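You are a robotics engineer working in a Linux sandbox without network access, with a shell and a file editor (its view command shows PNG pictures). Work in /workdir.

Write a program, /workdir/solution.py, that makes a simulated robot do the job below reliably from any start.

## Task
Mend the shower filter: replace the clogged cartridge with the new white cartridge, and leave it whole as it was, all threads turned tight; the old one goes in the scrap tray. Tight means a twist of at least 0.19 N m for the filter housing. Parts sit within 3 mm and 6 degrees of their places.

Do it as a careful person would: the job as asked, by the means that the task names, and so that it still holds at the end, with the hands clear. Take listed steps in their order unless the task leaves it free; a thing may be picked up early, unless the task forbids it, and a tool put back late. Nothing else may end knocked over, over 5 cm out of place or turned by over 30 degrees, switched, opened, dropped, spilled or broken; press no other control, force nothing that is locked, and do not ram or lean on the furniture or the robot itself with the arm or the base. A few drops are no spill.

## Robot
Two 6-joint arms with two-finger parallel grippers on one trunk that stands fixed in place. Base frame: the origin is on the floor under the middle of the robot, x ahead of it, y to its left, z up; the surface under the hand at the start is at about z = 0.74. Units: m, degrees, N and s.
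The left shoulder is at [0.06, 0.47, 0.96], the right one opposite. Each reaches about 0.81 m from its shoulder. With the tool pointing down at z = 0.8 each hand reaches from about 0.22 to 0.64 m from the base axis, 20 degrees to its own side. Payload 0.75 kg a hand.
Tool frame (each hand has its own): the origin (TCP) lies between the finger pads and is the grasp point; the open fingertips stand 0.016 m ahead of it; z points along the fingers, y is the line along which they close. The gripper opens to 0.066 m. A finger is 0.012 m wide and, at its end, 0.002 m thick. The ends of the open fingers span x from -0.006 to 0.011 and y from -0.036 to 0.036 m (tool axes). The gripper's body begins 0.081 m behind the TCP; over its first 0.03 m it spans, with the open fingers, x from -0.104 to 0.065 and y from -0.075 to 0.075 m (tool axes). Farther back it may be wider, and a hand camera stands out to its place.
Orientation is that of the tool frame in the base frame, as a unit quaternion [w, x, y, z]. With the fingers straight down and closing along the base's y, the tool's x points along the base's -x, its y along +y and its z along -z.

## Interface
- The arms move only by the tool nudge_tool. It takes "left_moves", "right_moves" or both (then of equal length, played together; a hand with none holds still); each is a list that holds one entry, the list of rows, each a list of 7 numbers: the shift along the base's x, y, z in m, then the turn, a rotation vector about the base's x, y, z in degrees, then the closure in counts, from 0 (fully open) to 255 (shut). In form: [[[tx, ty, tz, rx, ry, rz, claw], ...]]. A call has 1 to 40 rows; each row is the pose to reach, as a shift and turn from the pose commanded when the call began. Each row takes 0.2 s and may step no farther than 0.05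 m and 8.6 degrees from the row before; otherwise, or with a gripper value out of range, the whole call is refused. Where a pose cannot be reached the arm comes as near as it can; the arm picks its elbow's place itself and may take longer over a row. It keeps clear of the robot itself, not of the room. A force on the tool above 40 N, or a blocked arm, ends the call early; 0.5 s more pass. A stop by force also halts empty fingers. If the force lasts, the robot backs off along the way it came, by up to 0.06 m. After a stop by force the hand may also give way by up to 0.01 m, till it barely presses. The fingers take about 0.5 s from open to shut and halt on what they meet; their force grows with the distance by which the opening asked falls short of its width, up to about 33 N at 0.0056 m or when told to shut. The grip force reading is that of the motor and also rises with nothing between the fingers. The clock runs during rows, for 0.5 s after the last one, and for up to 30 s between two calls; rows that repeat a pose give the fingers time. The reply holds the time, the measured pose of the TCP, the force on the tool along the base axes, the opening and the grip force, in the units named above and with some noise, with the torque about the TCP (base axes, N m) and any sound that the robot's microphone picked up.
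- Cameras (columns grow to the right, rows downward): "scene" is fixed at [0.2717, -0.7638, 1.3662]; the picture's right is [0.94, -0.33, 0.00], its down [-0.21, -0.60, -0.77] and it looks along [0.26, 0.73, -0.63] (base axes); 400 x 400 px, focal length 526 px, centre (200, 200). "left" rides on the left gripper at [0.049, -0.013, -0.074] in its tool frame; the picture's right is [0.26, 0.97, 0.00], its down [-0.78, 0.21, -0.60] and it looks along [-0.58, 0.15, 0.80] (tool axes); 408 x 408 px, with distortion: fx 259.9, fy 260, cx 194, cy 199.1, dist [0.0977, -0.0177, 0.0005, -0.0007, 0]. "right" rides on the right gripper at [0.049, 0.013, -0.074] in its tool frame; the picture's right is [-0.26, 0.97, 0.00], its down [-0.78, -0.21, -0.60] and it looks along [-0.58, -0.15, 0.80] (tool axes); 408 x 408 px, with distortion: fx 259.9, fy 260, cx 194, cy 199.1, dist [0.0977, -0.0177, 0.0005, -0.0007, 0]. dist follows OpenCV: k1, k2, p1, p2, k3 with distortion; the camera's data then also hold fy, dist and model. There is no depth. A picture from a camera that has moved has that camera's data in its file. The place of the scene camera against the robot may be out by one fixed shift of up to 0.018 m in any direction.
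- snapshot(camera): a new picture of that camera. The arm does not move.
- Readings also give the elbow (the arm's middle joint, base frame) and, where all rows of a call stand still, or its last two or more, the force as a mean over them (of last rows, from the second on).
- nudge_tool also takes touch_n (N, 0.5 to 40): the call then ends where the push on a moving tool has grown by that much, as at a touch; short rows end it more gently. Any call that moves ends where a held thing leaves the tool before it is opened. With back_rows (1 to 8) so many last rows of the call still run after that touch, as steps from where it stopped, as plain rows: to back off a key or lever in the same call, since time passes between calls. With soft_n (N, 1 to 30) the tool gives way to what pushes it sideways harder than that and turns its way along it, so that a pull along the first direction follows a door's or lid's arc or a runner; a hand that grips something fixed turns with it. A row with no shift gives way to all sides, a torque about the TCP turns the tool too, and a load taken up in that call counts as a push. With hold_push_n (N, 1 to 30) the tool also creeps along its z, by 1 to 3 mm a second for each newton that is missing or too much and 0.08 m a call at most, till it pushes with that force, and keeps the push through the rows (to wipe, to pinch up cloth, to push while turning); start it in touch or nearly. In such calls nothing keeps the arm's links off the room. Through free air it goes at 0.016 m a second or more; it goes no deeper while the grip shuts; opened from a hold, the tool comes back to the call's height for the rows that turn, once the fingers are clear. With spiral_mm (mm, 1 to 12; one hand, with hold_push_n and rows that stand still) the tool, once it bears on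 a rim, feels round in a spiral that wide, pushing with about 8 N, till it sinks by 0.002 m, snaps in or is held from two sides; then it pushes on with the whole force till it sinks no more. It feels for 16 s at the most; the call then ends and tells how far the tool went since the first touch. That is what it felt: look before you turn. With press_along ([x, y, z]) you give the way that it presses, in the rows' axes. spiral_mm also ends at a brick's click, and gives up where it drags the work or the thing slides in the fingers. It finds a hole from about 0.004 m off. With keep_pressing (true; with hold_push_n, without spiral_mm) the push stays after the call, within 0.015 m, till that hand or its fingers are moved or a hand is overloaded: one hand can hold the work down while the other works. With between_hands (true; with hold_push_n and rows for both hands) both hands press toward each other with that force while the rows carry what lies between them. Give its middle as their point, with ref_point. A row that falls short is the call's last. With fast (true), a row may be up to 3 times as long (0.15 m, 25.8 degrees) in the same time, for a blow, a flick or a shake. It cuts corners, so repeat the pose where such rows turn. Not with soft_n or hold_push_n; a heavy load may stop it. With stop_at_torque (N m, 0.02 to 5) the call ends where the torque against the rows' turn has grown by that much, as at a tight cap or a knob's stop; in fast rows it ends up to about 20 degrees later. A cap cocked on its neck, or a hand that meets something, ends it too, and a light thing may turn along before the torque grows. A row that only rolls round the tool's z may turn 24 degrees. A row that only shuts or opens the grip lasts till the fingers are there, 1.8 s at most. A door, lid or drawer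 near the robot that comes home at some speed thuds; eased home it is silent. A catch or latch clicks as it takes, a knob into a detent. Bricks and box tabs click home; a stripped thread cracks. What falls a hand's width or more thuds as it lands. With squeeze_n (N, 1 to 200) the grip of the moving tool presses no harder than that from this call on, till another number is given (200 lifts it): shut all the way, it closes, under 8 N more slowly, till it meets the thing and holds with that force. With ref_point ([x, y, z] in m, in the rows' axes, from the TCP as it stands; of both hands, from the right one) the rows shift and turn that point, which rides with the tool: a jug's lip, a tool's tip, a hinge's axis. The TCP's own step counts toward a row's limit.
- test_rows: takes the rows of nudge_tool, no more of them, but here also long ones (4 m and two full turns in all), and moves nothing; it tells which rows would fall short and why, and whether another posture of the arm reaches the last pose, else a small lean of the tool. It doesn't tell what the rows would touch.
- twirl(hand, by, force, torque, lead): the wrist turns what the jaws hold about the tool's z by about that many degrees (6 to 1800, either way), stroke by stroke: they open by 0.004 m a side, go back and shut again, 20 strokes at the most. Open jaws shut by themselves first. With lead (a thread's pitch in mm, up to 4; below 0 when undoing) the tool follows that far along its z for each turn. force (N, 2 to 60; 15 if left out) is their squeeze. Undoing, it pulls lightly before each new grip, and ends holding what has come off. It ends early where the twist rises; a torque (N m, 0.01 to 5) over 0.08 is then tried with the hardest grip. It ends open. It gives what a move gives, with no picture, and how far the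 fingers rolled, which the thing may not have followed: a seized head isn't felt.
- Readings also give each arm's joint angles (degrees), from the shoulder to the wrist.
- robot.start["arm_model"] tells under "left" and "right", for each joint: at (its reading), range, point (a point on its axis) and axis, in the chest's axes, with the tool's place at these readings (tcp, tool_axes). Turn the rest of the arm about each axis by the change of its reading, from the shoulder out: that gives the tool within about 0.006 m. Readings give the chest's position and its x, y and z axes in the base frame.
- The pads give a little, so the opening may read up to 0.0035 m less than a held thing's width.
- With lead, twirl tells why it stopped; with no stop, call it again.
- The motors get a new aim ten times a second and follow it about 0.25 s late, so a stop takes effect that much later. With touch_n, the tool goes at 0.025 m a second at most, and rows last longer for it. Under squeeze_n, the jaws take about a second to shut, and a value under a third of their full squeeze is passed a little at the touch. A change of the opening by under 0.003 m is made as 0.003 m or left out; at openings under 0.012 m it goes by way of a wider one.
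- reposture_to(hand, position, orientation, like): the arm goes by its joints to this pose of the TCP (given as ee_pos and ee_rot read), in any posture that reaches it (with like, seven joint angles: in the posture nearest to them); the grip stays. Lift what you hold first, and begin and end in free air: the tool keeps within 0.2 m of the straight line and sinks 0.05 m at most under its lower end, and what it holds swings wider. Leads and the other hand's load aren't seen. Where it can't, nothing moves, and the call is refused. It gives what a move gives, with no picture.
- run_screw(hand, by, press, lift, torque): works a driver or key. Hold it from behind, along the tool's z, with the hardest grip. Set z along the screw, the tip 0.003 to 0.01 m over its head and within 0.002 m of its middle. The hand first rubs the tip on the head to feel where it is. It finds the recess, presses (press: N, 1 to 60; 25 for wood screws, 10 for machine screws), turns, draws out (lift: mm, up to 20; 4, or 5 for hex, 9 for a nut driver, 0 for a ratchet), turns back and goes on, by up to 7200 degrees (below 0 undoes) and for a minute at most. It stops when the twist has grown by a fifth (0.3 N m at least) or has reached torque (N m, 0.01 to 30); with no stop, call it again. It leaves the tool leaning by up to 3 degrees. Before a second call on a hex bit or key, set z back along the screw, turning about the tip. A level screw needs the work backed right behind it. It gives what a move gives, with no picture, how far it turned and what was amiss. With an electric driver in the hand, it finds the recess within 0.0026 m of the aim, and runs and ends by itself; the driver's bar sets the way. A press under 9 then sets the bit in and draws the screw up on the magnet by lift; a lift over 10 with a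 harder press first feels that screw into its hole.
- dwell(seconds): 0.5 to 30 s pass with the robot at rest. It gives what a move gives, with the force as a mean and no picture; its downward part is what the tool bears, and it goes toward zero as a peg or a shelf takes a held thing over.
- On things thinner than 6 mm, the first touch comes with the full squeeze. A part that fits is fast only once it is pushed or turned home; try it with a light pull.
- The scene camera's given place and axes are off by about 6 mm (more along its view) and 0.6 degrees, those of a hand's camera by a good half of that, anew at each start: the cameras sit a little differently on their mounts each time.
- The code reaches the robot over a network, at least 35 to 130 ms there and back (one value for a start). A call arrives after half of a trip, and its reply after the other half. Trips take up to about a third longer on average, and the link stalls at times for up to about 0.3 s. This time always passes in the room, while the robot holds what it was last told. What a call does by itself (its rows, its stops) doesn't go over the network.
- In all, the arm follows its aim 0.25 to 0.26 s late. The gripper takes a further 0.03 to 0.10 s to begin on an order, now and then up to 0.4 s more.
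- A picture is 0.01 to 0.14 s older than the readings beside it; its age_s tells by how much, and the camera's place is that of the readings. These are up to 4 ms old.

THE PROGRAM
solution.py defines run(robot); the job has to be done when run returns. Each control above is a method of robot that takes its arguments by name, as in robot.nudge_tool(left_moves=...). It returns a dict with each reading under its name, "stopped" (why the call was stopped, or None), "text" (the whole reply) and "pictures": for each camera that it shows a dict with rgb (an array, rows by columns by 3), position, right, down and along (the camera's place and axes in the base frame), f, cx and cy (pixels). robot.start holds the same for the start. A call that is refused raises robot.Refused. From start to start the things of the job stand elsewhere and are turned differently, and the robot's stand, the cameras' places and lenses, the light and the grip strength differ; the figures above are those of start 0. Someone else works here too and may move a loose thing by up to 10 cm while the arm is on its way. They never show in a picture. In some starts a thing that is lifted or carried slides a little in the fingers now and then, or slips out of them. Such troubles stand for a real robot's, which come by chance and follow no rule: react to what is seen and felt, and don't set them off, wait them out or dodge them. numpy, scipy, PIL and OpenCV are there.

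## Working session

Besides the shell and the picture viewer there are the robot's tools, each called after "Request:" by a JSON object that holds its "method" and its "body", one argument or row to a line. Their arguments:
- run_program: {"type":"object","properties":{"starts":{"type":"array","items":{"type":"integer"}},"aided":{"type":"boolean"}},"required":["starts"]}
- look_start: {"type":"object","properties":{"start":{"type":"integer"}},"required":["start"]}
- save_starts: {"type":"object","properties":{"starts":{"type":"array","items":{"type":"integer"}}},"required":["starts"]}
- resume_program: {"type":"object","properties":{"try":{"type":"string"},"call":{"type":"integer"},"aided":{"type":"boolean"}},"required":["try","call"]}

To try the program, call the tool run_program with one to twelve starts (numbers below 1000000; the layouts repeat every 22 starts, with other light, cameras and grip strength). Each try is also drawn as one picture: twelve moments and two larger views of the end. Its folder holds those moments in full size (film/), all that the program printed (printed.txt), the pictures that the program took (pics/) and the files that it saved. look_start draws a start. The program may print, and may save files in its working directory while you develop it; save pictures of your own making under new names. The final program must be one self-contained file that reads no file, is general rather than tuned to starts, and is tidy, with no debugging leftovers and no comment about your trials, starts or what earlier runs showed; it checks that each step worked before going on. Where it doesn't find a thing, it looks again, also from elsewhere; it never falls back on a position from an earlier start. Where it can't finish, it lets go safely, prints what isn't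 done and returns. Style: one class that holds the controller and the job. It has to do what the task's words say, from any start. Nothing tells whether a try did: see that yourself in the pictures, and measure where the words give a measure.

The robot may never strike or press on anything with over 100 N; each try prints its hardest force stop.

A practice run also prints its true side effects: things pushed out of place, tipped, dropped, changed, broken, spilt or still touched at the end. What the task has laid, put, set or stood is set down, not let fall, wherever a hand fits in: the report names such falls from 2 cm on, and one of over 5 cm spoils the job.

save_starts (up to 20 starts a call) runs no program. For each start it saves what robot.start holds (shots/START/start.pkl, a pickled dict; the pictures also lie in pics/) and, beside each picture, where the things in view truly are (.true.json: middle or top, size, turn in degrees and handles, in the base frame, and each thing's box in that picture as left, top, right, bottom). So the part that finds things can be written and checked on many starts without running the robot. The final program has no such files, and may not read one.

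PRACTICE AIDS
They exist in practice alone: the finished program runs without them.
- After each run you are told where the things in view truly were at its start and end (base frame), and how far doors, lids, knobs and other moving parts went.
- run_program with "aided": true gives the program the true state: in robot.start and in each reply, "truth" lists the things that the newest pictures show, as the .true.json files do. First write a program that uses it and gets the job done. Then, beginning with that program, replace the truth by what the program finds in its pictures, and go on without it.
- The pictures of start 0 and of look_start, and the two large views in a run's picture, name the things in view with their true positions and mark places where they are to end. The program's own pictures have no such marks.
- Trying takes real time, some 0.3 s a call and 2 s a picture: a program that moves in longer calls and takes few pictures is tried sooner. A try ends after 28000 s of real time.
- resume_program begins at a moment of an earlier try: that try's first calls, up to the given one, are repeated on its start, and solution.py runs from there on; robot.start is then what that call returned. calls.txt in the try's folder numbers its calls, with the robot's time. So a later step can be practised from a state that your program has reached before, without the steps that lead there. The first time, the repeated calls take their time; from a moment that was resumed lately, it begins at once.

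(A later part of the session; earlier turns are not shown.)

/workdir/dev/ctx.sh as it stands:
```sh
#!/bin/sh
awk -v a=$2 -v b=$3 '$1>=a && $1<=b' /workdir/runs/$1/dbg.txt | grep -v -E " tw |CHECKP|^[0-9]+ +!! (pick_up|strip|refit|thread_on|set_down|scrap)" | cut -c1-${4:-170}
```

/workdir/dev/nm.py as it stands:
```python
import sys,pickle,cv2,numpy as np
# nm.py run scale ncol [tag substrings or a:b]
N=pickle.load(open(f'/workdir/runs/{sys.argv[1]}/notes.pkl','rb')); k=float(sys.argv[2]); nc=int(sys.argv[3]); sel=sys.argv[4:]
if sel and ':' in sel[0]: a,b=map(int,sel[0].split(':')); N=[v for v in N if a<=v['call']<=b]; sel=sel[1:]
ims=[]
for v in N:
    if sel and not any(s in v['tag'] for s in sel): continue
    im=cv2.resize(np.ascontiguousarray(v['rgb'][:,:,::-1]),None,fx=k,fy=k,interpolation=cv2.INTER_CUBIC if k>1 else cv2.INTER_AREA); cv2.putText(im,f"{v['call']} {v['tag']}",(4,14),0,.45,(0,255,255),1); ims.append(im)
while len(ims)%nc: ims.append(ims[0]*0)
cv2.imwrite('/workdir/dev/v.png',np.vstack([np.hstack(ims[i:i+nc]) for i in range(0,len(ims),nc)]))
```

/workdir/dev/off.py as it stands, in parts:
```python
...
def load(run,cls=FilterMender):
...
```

Request:
{"method": "run_program", "body": {
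  "starts": [40,41,42,43,44,45,46,47,48,49,50,51],
  "aided": true
}}

```text
start 40: the program ran to its end; ended at 1024 s after 777 calls; force stops 0; side effects: none; picture: runs/022_start40/film.png
truly, at the start (base frame, m): filter head middle [0.455, -0.123, 0.801], turned -133.0 degrees; white cartridge middle [0.454, -0.281, 0.752], turned -114.0 degrees; black cartridge middle [0.455, -0.124, 0.819], turned -133.0 degrees; green cartridge middle [0.455, -0.124, 0.844], turned -133.0 degrees; filter housing middle [0.455, -0.123, 0.821], turned -133.0 degrees; clogged cartridge middle [0.455, -0.124, 0.794], turned -133.0 degrees; scrap top [0.513, 0.172, 0.744], turned -104.0 degrees; scrap tray middle [0.513, 0.172, 0.751], turned -104.0 degrees
truly, at the end (base frame, m): filter head middle [0.446, -0.133, 0.801], turned -136.0 degrees; white cartridge middle [0.447, -0.133, 0.794], turned 162.0 degrees; black cartridge middle [0.447, -0.133, 0.819], turned -138.0 degrees; green cartridge middle [0.446, -0.134, 0.844], turned -158.0 degrees; filter housing middle [0.446, -0.133, 0.821], turned 114.0 degrees; clogged cartridge middle [0.512, 0.173, 0.756], turned -52.0 degrees; scrap top [0.513, 0.172, 0.744], turned -104.0 degrees; scrap tray middle [0.513, 0.172, 0.751], turned -104.0 degrees
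777 The filter is mended.
calls 777 t 1024.2

start 41: the program ran to its end; ended at 1187 s after 876 calls; force stops 0; side effects: none; picture: runs/022_start41/film.png
truly, at the start (base frame, m): filter head middle [0.554, -0.175, 0.801], turned -89.0 degrees; white cartridge middle [0.505, -0.337, 0.752], turned -96.0 degrees; black cartridge middle [0.554, -0.175, 0.819], turned -89.0 degrees; green cartridge middle [0.554, -0.175, 0.844], turned -89.0 degrees; filter housing middle [0.554, -0.175, 0.821], turned -89.0 degrees; clogged cartridge middle [0.554, -0.175, 0.794], turned -89.0 degrees; scrap top [0.535, 0.216, 0.744], turned -102.0 degrees; scrap tray middle [0.535, 0.216, 0.751], turned -102.0 degrees
truly, at the end (base frame, m): filter head middle [0.47, -0.212, 0.801], turned -85.0 degrees; white cartridge middle [0.47, -0.212, 0.794], turned -69.0 degrees; black cartridge middle [0.471, -0.212, 0.819], turned 126.0 degrees; green cartridge middle [0.471, -0.211, 0.844], turned -99.0 degrees; filter housing middle [0.406, -0.258, 0.77], turned 14.0 degrees; clogged cartridge middle [0.536, 0.214, 0.756], turned -59.0 degrees; scrap top [0.535, 0.216, 0.744], turned -102.0 degrees; scrap tray middle [0.535, 0.216, 0.751], turned -102.0 degrees
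709 Setback: the housing part stopped 0.010 m from its seat
761 Setback: the housing part has slid in the fingers
801 Setback: stopped in row 14 (right hand): the held thing left the tool; the commanded pose is now the measured one
862 Setback: the housing part was not where it had been
876 Stopped: the right hand can't reach the housing part. Not done: putting the filter together, tightening the housing, putting the filter back in its place.
calls 876 t 1187.2

start 42: the program ran to its end; ended at 612 s after 457 calls; force stops 0; side effects: sf worn on the floor; picture: runs/022_start42/film.png
truly, at the start (base frame, m): filter head middle [0.509, -0.202, 0.801], turned -112.0 degrees; white cartridge middle [0.534, -0.346, 0.752], turned -103.0 degrees; black cartridge middle [0.509, -0.202, 0.819], turned -112.0 degrees; green cartridge middle [0.509, -0.202, 0.844], turned -112.0 degrees; filter housing middle [0.509, -0.202, 0.821], turned -112.0 degrees; clogged cartridge middle [0.509, -0.202, 0.794], turned -112.0 degrees; scrap top [0.562, 0.151, 0.744], turned -67.0 degrees; scrap tray middle [0.562, 0.151, 0.751], turned -67.0 degrees
truly, at the end (base frame, m): filter head middle [0.506, -0.206, 0.801], turned -110.0 degrees; white cartridge middle [0.534, -0.346, 0.752], turned -103.0 degrees; black cartridge middle [0.466, -0.431, 0.752], turned 73.0 degrees; green cartridge middle [0.399, -0.129, 0.752], turned 43.0 degrees; filter housing middle [0.413, -0.301, 0.791], turned -91.0 degrees; scrap top [0.562, 0.151, 0.744], turned -67.0 degrees; scrap tray middle [0.562, 0.151, 0.751], turned -67.0 degrees
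357 Setback: stopped in row 9 (left hand): the held thing left the tool; the commanded pose is now the measured one
457 Stopped: the clogged part can't be found. Not done: scrapping the clogged cartridge, putting the filter together, tightening the housing, putting the filter back in its place.
calls 457 t 611.6

start 43: the program ran to its end; ended at 1082 s after 825 calls; force stops 0; side effects: none; picture: runs/022_start43/film.png
truly, at the start (base frame, m): filter head middle [0.521, -0.131, 0.801], turned -117.0 degrees; white cartridge middle [0.458, -0.361, 0.752], turned -76.0 degrees; black cartridge middle [0.521, -0.131, 0.819], turned -117.0 degrees; green cartridge middle [0.521, -0.131, 0.844], turned -117.0 degrees; filter housing middle [0.521, -0.131, 0.821], turned -117.0 degrees; clogged cartridge middle [0.521, -0.131, 0.794], turned -117.0 degrees; scrap top [0.478, 0.089, 0.744], turned -125.0 degrees; scrap tray middle [0.478, 0.089, 0.751], turned -125.0 degrees; leaflet middle [0.707, -0.141, 0.873], turned -89.0 degrees
truly, at the end (base frame, m): filter head middle [0.523, -0.13, 0.801], turned -117.0 degrees; green cartridge middle [0.522, -0.13, 0.844], turned -9.0 degrees; filter housing middle [0.523, -0.13, 0.821], turned 170.0 degrees; clogged cartridge middle [0.479, 0.086, 0.756], turned -89.0 degrees; scrap top [0.478, 0.089, 0.744], turned -125.0 degrees; scrap tray middle [0.478, 0.089, 0.751], turned -125.0 degrees
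825 The filter is mended.
calls 825 t 1081.9

start 44: the program ran to its end; ended at 1060 s after 830 calls; force stops 0; side effects: none; picture: runs/022_start44/film.png
truly, at the start (base frame, m): filter head middle [0.569, -0.313, 0.801], turned -81.0 degrees; white cartridge middle [0.483, -0.344, 0.752], turned -78.0 degrees; black cartridge middle [0.569, -0.313, 0.819], turned -81.0 degrees; green cartridge middle [0.569, -0.313, 0.844], turned -81.0 degrees; filter housing middle [0.569, -0.313, 0.821], turned -81.0 degrees; clogged cartridge middle [0.569, -0.313, 0.794], turned -81.0 degrees; scrap top [0.455, 0.149, 0.744], turned -86.0 degrees; scrap tray middle [0.455, 0.149, 0.751], turned -86.0 degrees
truly, at the end (base frame, m): filter head middle [0.556, -0.318, 0.801], turned -80.0 degrees; white cartridge middle [0.556, -0.317, 0.794], turned -149.0 degrees; black cartridge middle [0.556, -0.317, 0.819], turned -89.0 degrees; green cartridge middle [0.556, -0.317, 0.844], turned 55.0 degrees; filter housing middle [0.556, -0.318, 0.821], turned 95.0 degrees; clogged cartridge middle [0.455, 0.15, 0.756], turned -57.0 degrees; scrap top [0.455, 0.149, 0.744], turned -86.0 degrees; scrap tray middle [0.455, 0.149, 0.751], turned -86.0 degrees
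428 Setback: the white part was not where it had been
830 The filter is mended.
calls 830 t 1060.5

start 45: the program ran to its end; ended at 1050 s after 816 calls; force stops 0; side effects: none; picture: runs/022_start45/film.png
truly, at the start (base frame, m): filter head middle [0.542, -0.334, 0.801], turned -88.0 degrees; white cartridge middle [0.65, -0.29, 0.752], turned -78.0 degrees; black cartridge middle [0.542, -0.334, 0.819], turned -88.0 degrees; green cartridge middle [0.542, -0.334, 0.844], turned -88.0 degrees; filter housing middle [0.542, -0.334, 0.821], turned -88.0 degrees; clogged cartridge middle [0.542, -0.334, 0.794], turned -88.0 degrees; scrap top [0.523, 0.235, 0.744], turned -88.0 degrees; scrap tray middle [0.523, 0.235, 0.751], turned -88.0 degrees
truly, at the end (base frame, m): filter head middle [0.533, -0.336, 0.801], turned -89.0 degrees; white cartridge middle [0.533, -0.336, 0.794], turned -76.0 degrees; black cartridge middle [0.533, -0.336, 0.819], turned -101.0 degrees; green cartridge middle [0.532, -0.336, 0.844], turned -122.0 degrees; filter housing middle [0.533, -0.336, 0.821], turned -26.0 degrees; clogged cartridge middle [0.53, 0.231, 0.756], turned -67.0 degrees; scrap top [0.523, 0.235, 0.744], turned -88.0 degrees; scrap tray middle [0.523, 0.235, 0.751], turned -88.0 degrees
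816 The filter is mended.
calls 816 t 1050.5

start 46: the program ran to its end; ended at 1147 s after 865 calls; force stops 0; side effects: none; picture: runs/022_start46/film.png
truly, at the start (base frame, m): filter head middle [0.537, -0.212, 0.801], turned -81.0 degrees; white cartridge middle [0.41, -0.336, 0.752], turned -105.0 degrees; black cartridge middle [0.537, -0.212, 0.819], turned -81.0 degrees; green cartridge middle [0.537, -0.212, 0.844], turned -81.0 degrees; filter housing middle [0.537, -0.212, 0.821], turned -81.0 degrees; clogged cartridge middle [0.537, -0.212, 0.794], turned -81.0 degrees; scrap top [0.439, 0.152, 0.744], turned -92.0 degrees; scrap tray middle [0.439, 0.152, 0.751], turned -92.0 degrees; leaflet middle [0.738, -0.106, 0.873], turned -86.0 degrees
truly, at the end (base frame, m): filter head middle [0.537, -0.211, 0.801], turned -84.0 degrees; white cartridge middle [0.537, -0.211, 0.794], turned -99.0 degrees; black cartridge middle [0.537, -0.211, 0.819], turned -113.0 degrees; green cartridge middle [0.538, -0.211, 0.844], turned 131.0 degrees; filter housing middle [0.537, -0.211, 0.821], turned 94.0 degrees; clogged cartridge middle [0.443, 0.15, 0.756], turned -53.0 degrees; scrap top [0.44, 0.152, 0.744], turned -92.0 degrees; scrap tray middle [0.44, 0.152, 0.751], turned -92.0 degrees
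truly, parts that move: dehumidifier key slides from 0 (shut) to 3 (open) mm: -0 at the start, -0 to -0 on the way, -0 at the end
460 Setback: the black part was not where it had been
865 The filter is mended.
calls 865 t 1147.1

start 47: the program ran to its end; ended at 1187 s after 866 calls; force stops 0; side effects: none; picture: runs/022_start47/film.png
truly, at the start (base frame, m): filter head middle [0.479, -0.065, 0.801], turned -144.0 degrees; white cartridge middle [0.429, -0.27, 0.752], turned -90.0 degrees; black cartridge middle [0.479, -0.065, 0.819], turned -144.0 degrees; green cartridge middle [0.479, -0.065, 0.844], turned -144.0 degrees; filter housing middle [0.479, -0.065, 0.821], turned -144.0 degrees; clogged cartridge middle [0.479, -0.065, 0.794], turned -144.0 degrees; scrap top [0.442, 0.216, 0.744], turned -109.0 degrees; scrap tray middle [0.442, 0.216, 0.751], turned -109.0 degrees; leaflet middle [0.708, -0.109, 0.873], turned -83.0 degrees
truly, at the end (base frame, m): filter head middle [0.476, -0.066, 0.801], turned -146.0 degrees; white cartridge middle [0.477, -0.066, 0.794], turned 60.0 degrees; black cartridge middle [0.477, -0.066, 0.819], turned -166.0 degrees; green cartridge middle [0.477, -0.066, 0.844], turned -166.0 degrees; filter housing middle [0.476, -0.066, 0.821], turned -84.0 degrees; clogged cartridge middle [0.46, 0.235, 0.756], turned -9.0 degrees; scrap top [0.443, 0.216, 0.744], turned -109.0 degrees; scrap tray middle [0.443, 0.216, 0.751], turned -109.0 degrees
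866 The filter is mended.
calls 866 t 1187.1

start 48: the program ran to its end; ended at 1213 s after 951 calls; force stops 0; side effects: none; picture: runs/022_start48/film.png
truly, at the start (base frame, m): filter head middle [0.436, -0.196, 0.801], turned -95.0 degrees; white cartridge middle [0.454, -0.315, 0.752], turned -102.0 degrees; black cartridge middle [0.436, -0.196, 0.819], turned -95.0 degrees; green cartridge middle [0.436, -0.196, 0.844], turned -95.0 degrees; filter housing middle [0.436, -0.196, 0.821], turned -95.0 degrees; clogged cartridge middle [0.436, -0.196, 0.794], turned -95.0 degrees; scrap top [0.484, 0.211, 0.744], turned -70.0 degrees; scrap tray middle [0.484, 0.211, 0.751], turned -70.0 degrees
truly, at the end (base frame, m): filter head middle [0.435, -0.196, 0.801], turned -96.0 degrees; white cartridge middle [0.435, -0.196, 0.794], turned 1.0 degrees; black cartridge middle [0.435, -0.196, 0.819], turned -89.0 degrees; green cartridge middle [0.435, -0.196, 0.844], turned 78.0 degrees; filter housing middle [0.435, -0.196, 0.821], turned 43.0 degrees; clogged cartridge middle [0.487, 0.21, 0.756], turned -64.0 degrees; scrap top [0.484, 0.211, 0.744], turned -70.0 degrees; scrap tray middle [0.484, 0.211, 0.751], turned -70.0 degrees
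474 Setback: stopped in row 8 (right hand): the held thing left the tool; the commanded pose is now the measured one
951 The filter is mended.
calls 951 t 1213.3

start 49: the program ran to its end; ended at 1026 s after 784 calls; force stops 0; side effects: none; picture: runs/022_start49/film.png
truly, at the start (base frame, m): filter head middle [0.505, -0.287, 0.801], turned -87.0 degrees; white cartridge middle [0.369, -0.389, 0.752], turned -106.0 degrees; black cartridge middle [0.505, -0.287, 0.819], turned -87.0 degrees; green cartridge middle [0.505, -0.287, 0.844], turned -87.0 degrees; filter housing middle [0.505, -0.287, 0.821], turned -87.0 degrees; clogged cartridge middle [0.505, -0.287, 0.794], turned -87.0 degrees; scrap top [0.379, 0.098, 0.744], turned -99.0 degrees; scrap tray middle [0.379, 0.098, 0.751], turned -99.0 degrees; leaflet middle [0.671, -0.146, 0.873], turned -88.0 degrees
truly, at the end (base frame, m): filter head middle [0.501, -0.288, 0.801], turned -87.0 degrees; white cartridge middle [0.501, -0.288, 0.794], turned -119.0 degrees; black cartridge middle [0.501, -0.288, 0.819], turned 109.0 degrees; green cartridge middle [0.501, -0.288, 0.844], turned -106.0 degrees; filter housing middle [0.501, -0.288, 0.821], turned -79.0 degrees; clogged cartridge middle [0.38, 0.1, 0.756], turned -73.0 degrees; scrap top [0.379, 0.098, 0.744], turned -99.0 degrees; scrap tray middle [0.379, 0.098, 0.751], turned -99.0 degrees
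393 Setback: the white part was not where it had been
784 The filter is mended.
calls 784 t 1025.9

start 50: the program ran to its end; ended at 1080 s after 783 calls; force stops 0; side effects: none; picture: runs/022_start50/film.png
truly, at the start (base frame, m): filter head middle [0.521, -0.274, 0.801], turned -68.0 degrees; white cartridge middle [0.426, -0.28, 0.752], turned -98.0 degrees; black cartridge middle [0.52, -0.274, 0.819], turned -68.0 degrees; green cartridge middle [0.52, -0.274, 0.844], turned -68.0 degrees; filter housing middle [0.521, -0.274, 0.821], turned -68.0 degrees; clogged cartridge middle [0.52, -0.274, 0.794], turned -68.0 degrees; scrap top [0.463, 0.157, 0.744], turned -56.0 degrees; scrap tray middle [0.463, 0.157, 0.751], turned -56.0 degrees; leaflet middle [0.709, -0.029, 0.873], turned -91.0 degrees
truly, at the end (base frame, m): filter head middle [0.519, -0.274, 0.801], turned -69.0 degrees; white cartridge middle [0.519, -0.274, 0.794], turned 107.0 degrees; black cartridge middle [0.519, -0.274, 0.819], turned 112.0 degrees; green cartridge middle [0.519, -0.275, 0.844], turned 60.0 degrees; filter housing middle [0.519, -0.274, 0.821], turned 11.0 degrees; clogged cartridge middle [0.465, 0.155, 0.756], turned -38.0 degrees; scrap top [0.463, 0.157, 0.744], turned -56.0 degrees; scrap tray middle [0.463, 0.157, 0.751], turned -56.0 degrees
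501 Setback: the green part was not where it had been
783 The filter is mended.
calls 783 t 1079.7

start 51: the program ran to its end; ended at 1065 s after 774 calls; force stops 0; side effects: none; picture: runs/022_start51/film.png
truly, at the start (base frame, m): filter head middle [0.507, -0.285, 0.801], turned -95.0 degrees; white cartridge middle [0.415, -0.37, 0.752], turned -105.0 degrees; black cartridge middle [0.507, -0.285, 0.819], turned -95.0 degrees; green cartridge middle [0.507, -0.285, 0.844], turned -95.0 degrees; filter housing middle [0.507, -0.285, 0.821], turned -95.0 degrees; clogged cartridge middle [0.507, -0.285, 0.794], turned -95.0 degrees; scrap top [0.422, 0.06, 0.744], turned -58.0 degrees; scrap tray middle [0.422, 0.06, 0.751], turned -58.0 degrees; leaflet middle [0.713, -0.184, 0.873], turned -93.0 degrees
truly, at the end (base frame, m): filter head middle [0.492, -0.288, 0.801], turned -93.0 degrees; white cartridge middle [0.492, -0.288, 0.794], turned 2.0 degrees; black cartridge middle [0.492, -0.288, 0.819], turned 152.0 degrees; green cartridge middle [0.492, -0.289, 0.844], turned -118.0 degrees; filter housing middle [0.492, -0.288, 0.821], turned -90.0 degrees; clogged cartridge middle [0.427, 0.057, 0.756], turned -77.0 degrees; scrap top [0.422, 0.06, 0.744], turned -58.0 degrees; scrap tray middle [0.422, 0.06, 0.751], turned -58.0 degrees
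774 The filter is mended.
calls 774 t 1065.4
```

```bash
cd /workdir/dev; ./ctx.sh 022_start41 585 805 190
```

```text
585       spot housing 1 [ 371.2 -220.1  842.6] [0.75 0.69] err [12.2 -2.1  0.6]
589       spot housing 1 [ 371.2 -219.7  842.6] [0.64 0.78] err [12.2 -1.7  0.6]
591     lower right 0.815 0.027
593      = False tcp [ 369.8 -219.5  812.8] err [-1.4  0.2 -1.7] F [1.5, 0.6, 2.2] w 0.0659 0.0 
598     = None tcp [ 370.5 -219.9  814.1] err [ 0.1 -0.  -0. ] F [0.3, -0.6, -0.7] w 0.0572 33.0 filter housing [ 359 -218  792] y133 t0
598    lift right
599     = None tcp [ 369.4 -220.5  832. ] err [-1.  -0.6 -0.4] F [-1.0, -0.6, -6.1] w 0.0572 33.2 filter housing [ 358 -219  810] y132 t0
599   sight_head [ 502.  -198.   956.8]
603      head 1 ([ 497.5 -201.   752.4] 90) 0.19 [ 502.  -198.   861.8] head [ 488 -197  801] y-86 t0
603   slide_on housing
603    offset_in_hand right
605       spot housing 1 [ 501.4 -198.6  984.4] [0.51 0.64] err [12.4 -0.6 -1.6]
605     = [ 0.3  0.5 28.1] tcp [ 501.1 -199.1  956.3] err [-0.8 -1.1 -0.5] F [-4.3, -2.8, -2.8] w 0.0572 33.1 filter housing [ 489 -198  934] y95 t0
606    lower right 0.829
623     = True tcp [ 501.1 -198.3  855.5] err [-0.6  0.2  3.8] F [0.8, 2.5, 14.6] w 0.057 32.0 filter housing [ 489 -197  827] y93 t1
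625    lower right 0.829
641     = True tcp [ 502.4 -200.2  857.7] err [-1.4 -1.7  1. ] F [-0.3, 0.3, 11.0] w 0.057 32.2 filter housing [ 487 -199  827] y92 t2
645    lower right 0.829
660     = True tcp [ 498.4 -200.1  862.5] err [-1.7 -2.8  0.8] F [-1.4, -2.6, 8.7] w 0.057 32.4 filter housing [ 483 -199  832] y92 t2
667    lower right 0.829
668     = True tcp [ 505.4 -201.7  936.7] err [ 3.1 -1.3  5. ] F [5.0, 1.6, 12.9] w 0.057 32.5 filter housing [ 488 -200  906] y92 t5
674    lower right 0.829
688     = True tcp [ 500.  -196.   865.9] err [-2.4  0.6 -0.8] F [3.8, 0.6, 12.9] w 0.057 32.6 filter housing [ 483 -195  836] y92 t6
693    lower right 0.829
708     = True tcp [ 497.9 -201.4  859. ] err [-2.2 -1.7 -2.7] F [3.3, 4.6, 10.9] w 0.057 32.5 filter housing [ 481 -200  829] y92 t5
709    !! slide_on InterruptedError the housing part stopped 0.010 m from its seat
709 PRINT Setback: the housing part stopped 0.010 m from its seat
709 recover
709  set_down right [ 380.  -140.   840.4]
713   touch_down right [ 380.  -140.   840.4]
714    lower right 0.782
716     = True tcp [ 382.8 -140.8  823.1] err [ 2.8 -0.8  5.7] F [1.3, -0.3, 11.0] w 0.057 31.8 filter housing [ 374 -139  792] y-84 t3
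716    release right
722      spot housing 1 [ 389.9 -140.   842.3] [0.76 0.64] err [12.9 -2.   0.3]
722 refit
722  thread_on housing
722   gauge green 1
733      spot green 1 [ 484.8 -212.   856.6] [0.74 0.99] err [13.8 -1.  -0.4]
733      spot green 1 [ 483.6 -212.6  857. ] [0.57 0.78] err [12.6 -1.6  0. ]
733      spot green 1 [ 484.9 -213.   857. ] [0.63 0.82] err [13.9 -2.  -0. ]
733   pick_up right housing
733    take right housing 5.014 0
737       spot housing 1 [ 389.  -139.5  841.8] [0.64 0.83] err [12.  -1.5 -0.2]
741       spot housing 1 [ 388.5 -139.   842.4] [0.73 0.85] err [11.5 -1.   0.4]
744     lower right 0.814 0.027
746      = False tcp [ 388.5 -138.6  812.8] err [-0.   0.4 -1.6] F [0.8, 1.1, 2.9] w 0.0659 0.0 
751     = None tcp [ 388.9 -140.1  813.8] err [ 0.  -0.1 -0. ] F [3.4, 3.4, 0.4] w 0.057 32.2 filter housing [ 377 -139  791] y-84 t0
751    lift right
752     = None tcp [ 388.7 -141.3  833. ] err [-0.2 -1.3  0.6] F [0.5, -0.6, -5.9] w 0.057 33.1 filter housing [ 376 -140  811] y-84 t0
752   sight_head [ 484.4 -212.6  956.8]
756      head 1 None 0.07 [ 484.4 -212.6  861.8] head [ 470 -212  801] y-85 t0
759      head 1 ([ 481.4 -214.1  752.4] 98) 0.54 [ 484.4 -212.6  861.8] head [ 470 -212  801] y-85 t0
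759   slide_on housing
759    offset_in_hand right
761       spot housing 1 None [0.43 0.26] 
761     !! offset_in_hand InterruptedError the housing part has slid in the fingers
761    !! slide_on InterruptedError the housing part has slid in the fingers
761 PRINT Setback: the housing part has slid in the fingers
761 recover
761  set_down right [ 440.  -340.   840.4]
763   touch_down right [ 440.  -340.   840.4]
765    lower right 0.782
767     = True tcp [ 441.1 -340.2  825.2] err [ 1.1 -0.2  7.8] F [-5.6, -2.7, 17.7] w 0.057 32.7 filter housing [ 428 -339  792] y-61 t3
767    release right
773      spot housing 1 [ 438.8 -341.3  841.9] [0.69 0.85] err [11.8 -1.3 -0.1]
773 refit
773  thread_on housing
773   gauge green 1
783      spot green 1 [ 484.4 -212.3  856.9] [0.75 0.92] err [13.4 -1.3 -0.1]
783      spot green 1 [ 483.3 -213.   857.2] [0.66 0.85] err [12.3 -2.   0.2]
783      spot green 1 [ 484.6 -213.   857.1] [0.7  0.88] err [13.6 -2.   0.1]
783   pick_up right housing
783    take right housing 18.785 0
787       spot housing 1 [ 438.6 -341.   842.1] [0.7  0.86] err [11.6 -1.   0.1]
791       spot housing 1 [ 438.6 -341.   842.5] [0.8  0.93] err [11.6 -1.   0.5]
792     lower right 0.814 0.027
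794      = False tcp [ 436.9 -341.3  813.3] err [-1.7 -0.3 -1.2] F [1.5, 1.1, 2.7] w 0.0659 0.1 
799     = None tcp [ 438.7 -340.9  814.5] err [-0.1 -0.  -0. ] F [0.6, 0.1, -0.1] w 0.0581 33.4 filter housing [ 426 -340  791] y-61 t0
799    lift right
800     = None tcp [ 437.7 -341.4  831.4] err [-1.1 -0.5 -1. ] F [-1.0, -0.4, -5.3] w 0.0581 33.3 filter housing [ 425 -340  809] y-61 t0
800   sight_head [ 484.1 -212.7  956.8]
801    >> nudge_tool ['stopped in row 14 (right hand): the held thing left the tool; the commanded pose is now the measured one']
801    !! sight_head InterruptedError stopped in row 14 (right hand): the held thing left the tool; the commanded pose is now the measured one
801 PRINT Setback: stopped in row 14 (right hand): the held thing left the tool; the commanded pose is now the measured one
801 recover
801  release right
805 refit
805  thread_on housing
805   gauge green 1
```

```bash
cd /workdir/dev; ./ctx.sh 022_start42 325 375 200; echo; ./ctx.sh 022_start48 455 500 200
```

```text
325     = True tcp [428.7  -2.3 768.6] err [-1.3 -2.3  1.8] F [-6.9, -9.3, 10.3] w 0.0459 33.0 clogged cartridge [428  -1 753] y-109 t0
325    release right
331      spot clogged 1 [429.4  -1.7 770.8] [0.77 0.78] err [ 1.4 -0.7  5.8]
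331 scrap
334  find_tray
334  pick_up left clogged [561.1 160.2 769. ]
334   take left clogged -51.946 10
337      spot clogged 1 [430.    8.  767.9] [0.76 0.82] err [2.  9.  2.9]
341      spot clogged 1 [430.6   7.5 767. ] [0.79 0.85] err [2.6 8.5 2. ]
342    lower left 0.765 0.027
343     = False tcp [431.4   9.5 764.1] err [ 0.8  2.  -0.9] F [1.4, -0.8, 2.5] w 0.0659 0.0 
354    = None tcp [431.8   6.9 768.7] err [-0.2  0.2  0.8] F [-5.2, 6.1, 0.1] w 0.0464 32.9 clogged cartridge [429  -1 756] y-109 t0
354   lift left
356    = None tcp [431.2   6.9 786.5] err [-0.7  0.3 -0.2] F [3.8, -4.8, -2.2] w 0.0464 32.8 clogged cartridge [429  -1 774] y-109 t0
357    >> nudge_tool ['stopped in row 9 (left hand): the held thing left the tool; the commanded pose is now the measured one']
357 PRINT Setback: stopped in row 9 (left hand): the held thing left the tool; the commanded pose is now the measured one
357 recover
357  release left
358    >> nudge_tool ['heard: thud, thud']
361 scrap
363  find_tray
363  pick_up left clogged [561.1 160.2 769. ]
363   take left clogged -51.309 10
366      spot clogged 1 None [0. 0.] 
366    search left clogged

457       spot black 1 [ 538.5 -261.3  767.3] [0.75 0.81] err [-7.5  4.7  2.3]
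462     lower right 0.765 0.027
463      = False tcp [ 537.7 -261.   767.8] err [-0.7  0.4  2.5] F [0.3, -0.6, 2.6] w 0.0659 0.0 
472     = None tcp [ 537.5 -261.2  765. ] err [0. 0. 0.] F [1.9, 0.9, 0.4] w 0.0473 23.9 black cartridge [ 545 -266  753] y24 t0
472    lift right
473     = None tcp [ 537.  -261.8  780.5] err [-0.5 -0.6 -3.3] F [5.7, 1.7, -4.6] w 0.0473 24.2 black cartridge [ 545 -267  768] y24 t1
473   sight_head [ 421.7 -195.3  907.2]
474    >> nudge_tool ['stopped in row 8 (right hand): the held thing left the tool; the commanded pose is now the measured one']
474    !! sight_head InterruptedError stopped in row 8 (right hand): the held thing left the tool; the commanded pose is now the measured one
474 PRINT Setback: stopped in row 8 (right hand): the held thing left the tool; the commanded pose is now the measured one
474 recover
474  release right
478 refit
478  thread_on black
478   gauge white 1
489      spot white 1 [ 421.6 -195.2  810.4] [0.53 0.83] err [-8.4  3.8  3.4]
489      spot white 1 [ 421.9 -194.6  810. ] [0.54 0.79] err [-8.1  4.4  3. ]
489      spot white 1 [ 421.5 -195.1  810.1] [0.51 0.82] err [-8.5  3.9  3.1]
489   pick_up right black
489    take right black 153.566 0
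493       spot black 1 [ 540.1 -243.5  766.8] [0.77 0.9 ] err [-8.9  4.5  1.8]
497       spot black 1 [ 540.3 -243.9  767.1] [0.76 0.78] err [-8.7  4.1  2.1]
498     lower right 0.765 0.027
499      = False tcp [ 538.4 -245.3  763.3] err [-1.9 -1.4 -1.8] F [-1.2, -0.9, 2.2] w 0.0655 0.1 
```

View /workdir/runs/022_start42/film.png

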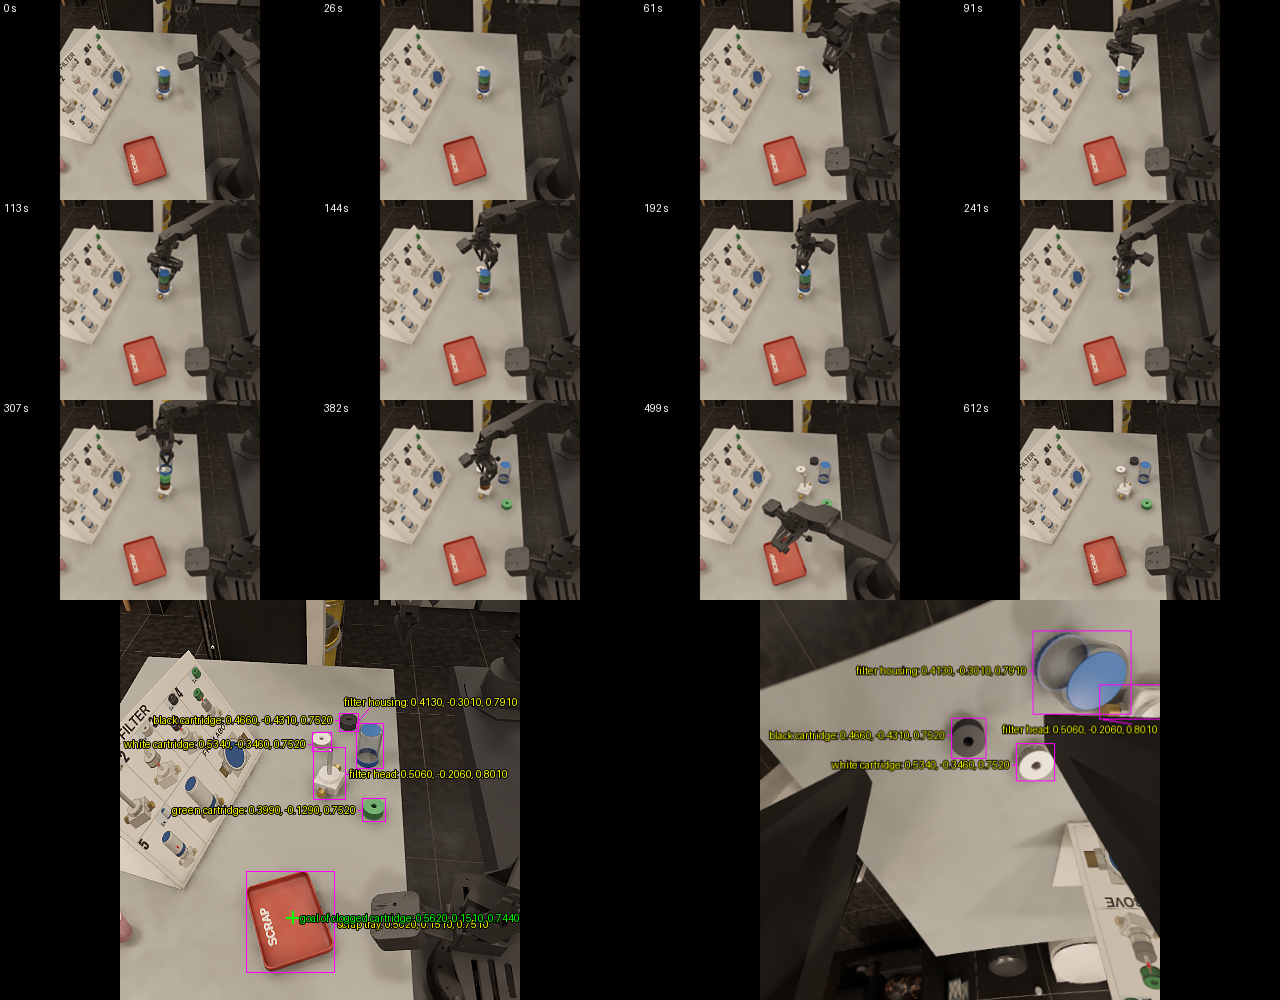

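```bash
cd /workdir/dev; cat > slides.py <<'EOF'
import pickle,glob,sys,numpy as np
from scipy.spatial.transform import Rotation as R
for r in sorted(sum([glob.glob(f'/workdir/runs/{a}_*') for a in sys.argv[1:]],[])):
    try: log=pickle.load(open(r+'/log.pkl','rb'))
    except Exception: continue
    for h in ('left','right'):
        cur=None
        def flush():
            if cur and cur['n']>2 and cur['lift']>.012 and (cur['dz']>.0045 or cur['tilt']>6): print(r[14:],h,cur['name'],cur['k0'],cur['k'],'maxdz %.1f'%(1e3*cur['dz']),'tilt',cur['tilt'])
        for k,(n,x) in enumerate(log):
            if h+'_ee_pos' not in x: continue
            p=np.array(x[h+'_ee_pos']); w=x[h+'_grip_width']
            if not .04<w<.062 or x[h+'_gripper_force']<10: flush(); cur=None; continue
            T=[t for t in x.get('truth',[]) if 'centre' in t and (('housing' in t['name'])==(w>.053)) and ('cartridge' in t['name'] or 'housing' in t['name'])]
            if cur is None:
                T=[t for t in T if np.linalg.norm((t['centre']-p)[:2])<.03]
                if not T: continue
                t=max(T,key=lambda t:t['centre'][2]); cur=dict(name=t['name'],k0=k,z0=t['centre'][2],d0=t['centre'][2]-p[2],dz=0,tilt=0,n=0,lift=0)
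            for t in T:
                if t['name']==cur['name']:
                    cur['dz']=max(cur['dz'],cur['d0']-(t['centre'][2]-p[2])); cur['tilt']=max(cur['tilt'],t['tilt']); cur['n']+=1; cur['k']=k; cur['lift']=max(cur['lift'],abs(t['centre'][2]-cur['z0']))
        flush()
EOF
python slides.py 020 021 022; python - <<'EOF'
import pickle,numpy as np
log=pickle.load(open('/workdir/runs/022_start41/log.pkl','rb'))
m=log[0][1]['arm_model']['right']; print(m['range']); print(np.round(m['point'],3).tolist())
EOF
```

```text
020_start29 right black cartridge 281 291 maxdz 8.0 tilt 2
020_start30 right black cartridge 280 290 maxdz 6.2 tilt 2
020_start31 left clogged cartridge 330 345 maxdz 3.7 tilt 7
020_start31 right filter housing 194 216 maxdz 10.2 tilt 1
020_start31 right black cartridge 267 276 maxdz 15.7 tilt 1
021_start30 right filter housing 560 594 maxdz 6.5 tilt 4
021_start36 right filter housing 229 251 maxdz 8.4 tilt 4
022_start41 right filter housing 596 718 maxdz 8.7 tilt 6
022_start41 right filter housing 749 769 maxdz 10.0 tilt 3
022_start42 right filter housing 206 234 maxdz 4.9 tilt 2
[[-175.0, 175.0], [-104.0, 70.0], [0.0, 0.0], [2.0, 178.0], [-175.0, 175.0], [-105.0, 126.0], [-175.0, 175.0]]
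[[0.06, -0.47, -0.048], [0.06, -0.47, 0.0], [0.06, -0.47, 0.0], [0.108, -0.431, 0.3], [0.262, -0.306, 0.276], [0.34, -0.244, 0.265], [0.338, -0.245, 0.16]]
```

```bash
cd /workdir/dev; python nm.py 022_start41 0.8 4 805:876; ./ctx.sh 022_start41 805 876 190
```

```text
805 refit
805  thread_on housing
805   gauge green 1
814      spot green 1 [ 484.4 -212.2  856.7] [0.76 0.92] err [13.4 -1.2 -0.3]
814      spot green 1 [ 483.2 -212.8  857. ] [0.62 0.86] err [12.2 -1.8 -0. ]
814      spot green 1 [ 484.5 -213.3  856.7] [0.7  0.92] err [13.5 -2.3 -0.3]
814   pick_up right housing
814    take right housing 18.827 0
818       spot housing 1 None [0.11 0.  ] 
818     search right housing
831        spot housing 4 None [0.45 0.14] 
862        spot housing 10 [ 735.6 -152.   839.3] [0.53 0.29] err [329.6 106.   36.3]
862     !! take InterruptedError the housing part was not where it had been
862 PRINT Setback: the housing part was not where it had been
862 recover
862 refit
862  thread_on housing
862   gauge green 1
871      spot green 1 [ 484.6 -212.2  856.5] [0.73 0.92] err [13.6 -1.2 -0.5]
871      spot green 1 [ 483.  -212.9  856.7] [0.62 0.79] err [12.  -1.9 -0.3]
871      spot green 1 [ 484.7 -213.1  856.5] [0.71 0.92] err [13.7 -2.1 -0.5]
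871   pick_up right housing
871 recover
876 PRINT Stopped: the right hand can't reach the housing part. Not done: putting the filter together, tightening the housing, putting the filter back in its place.
```

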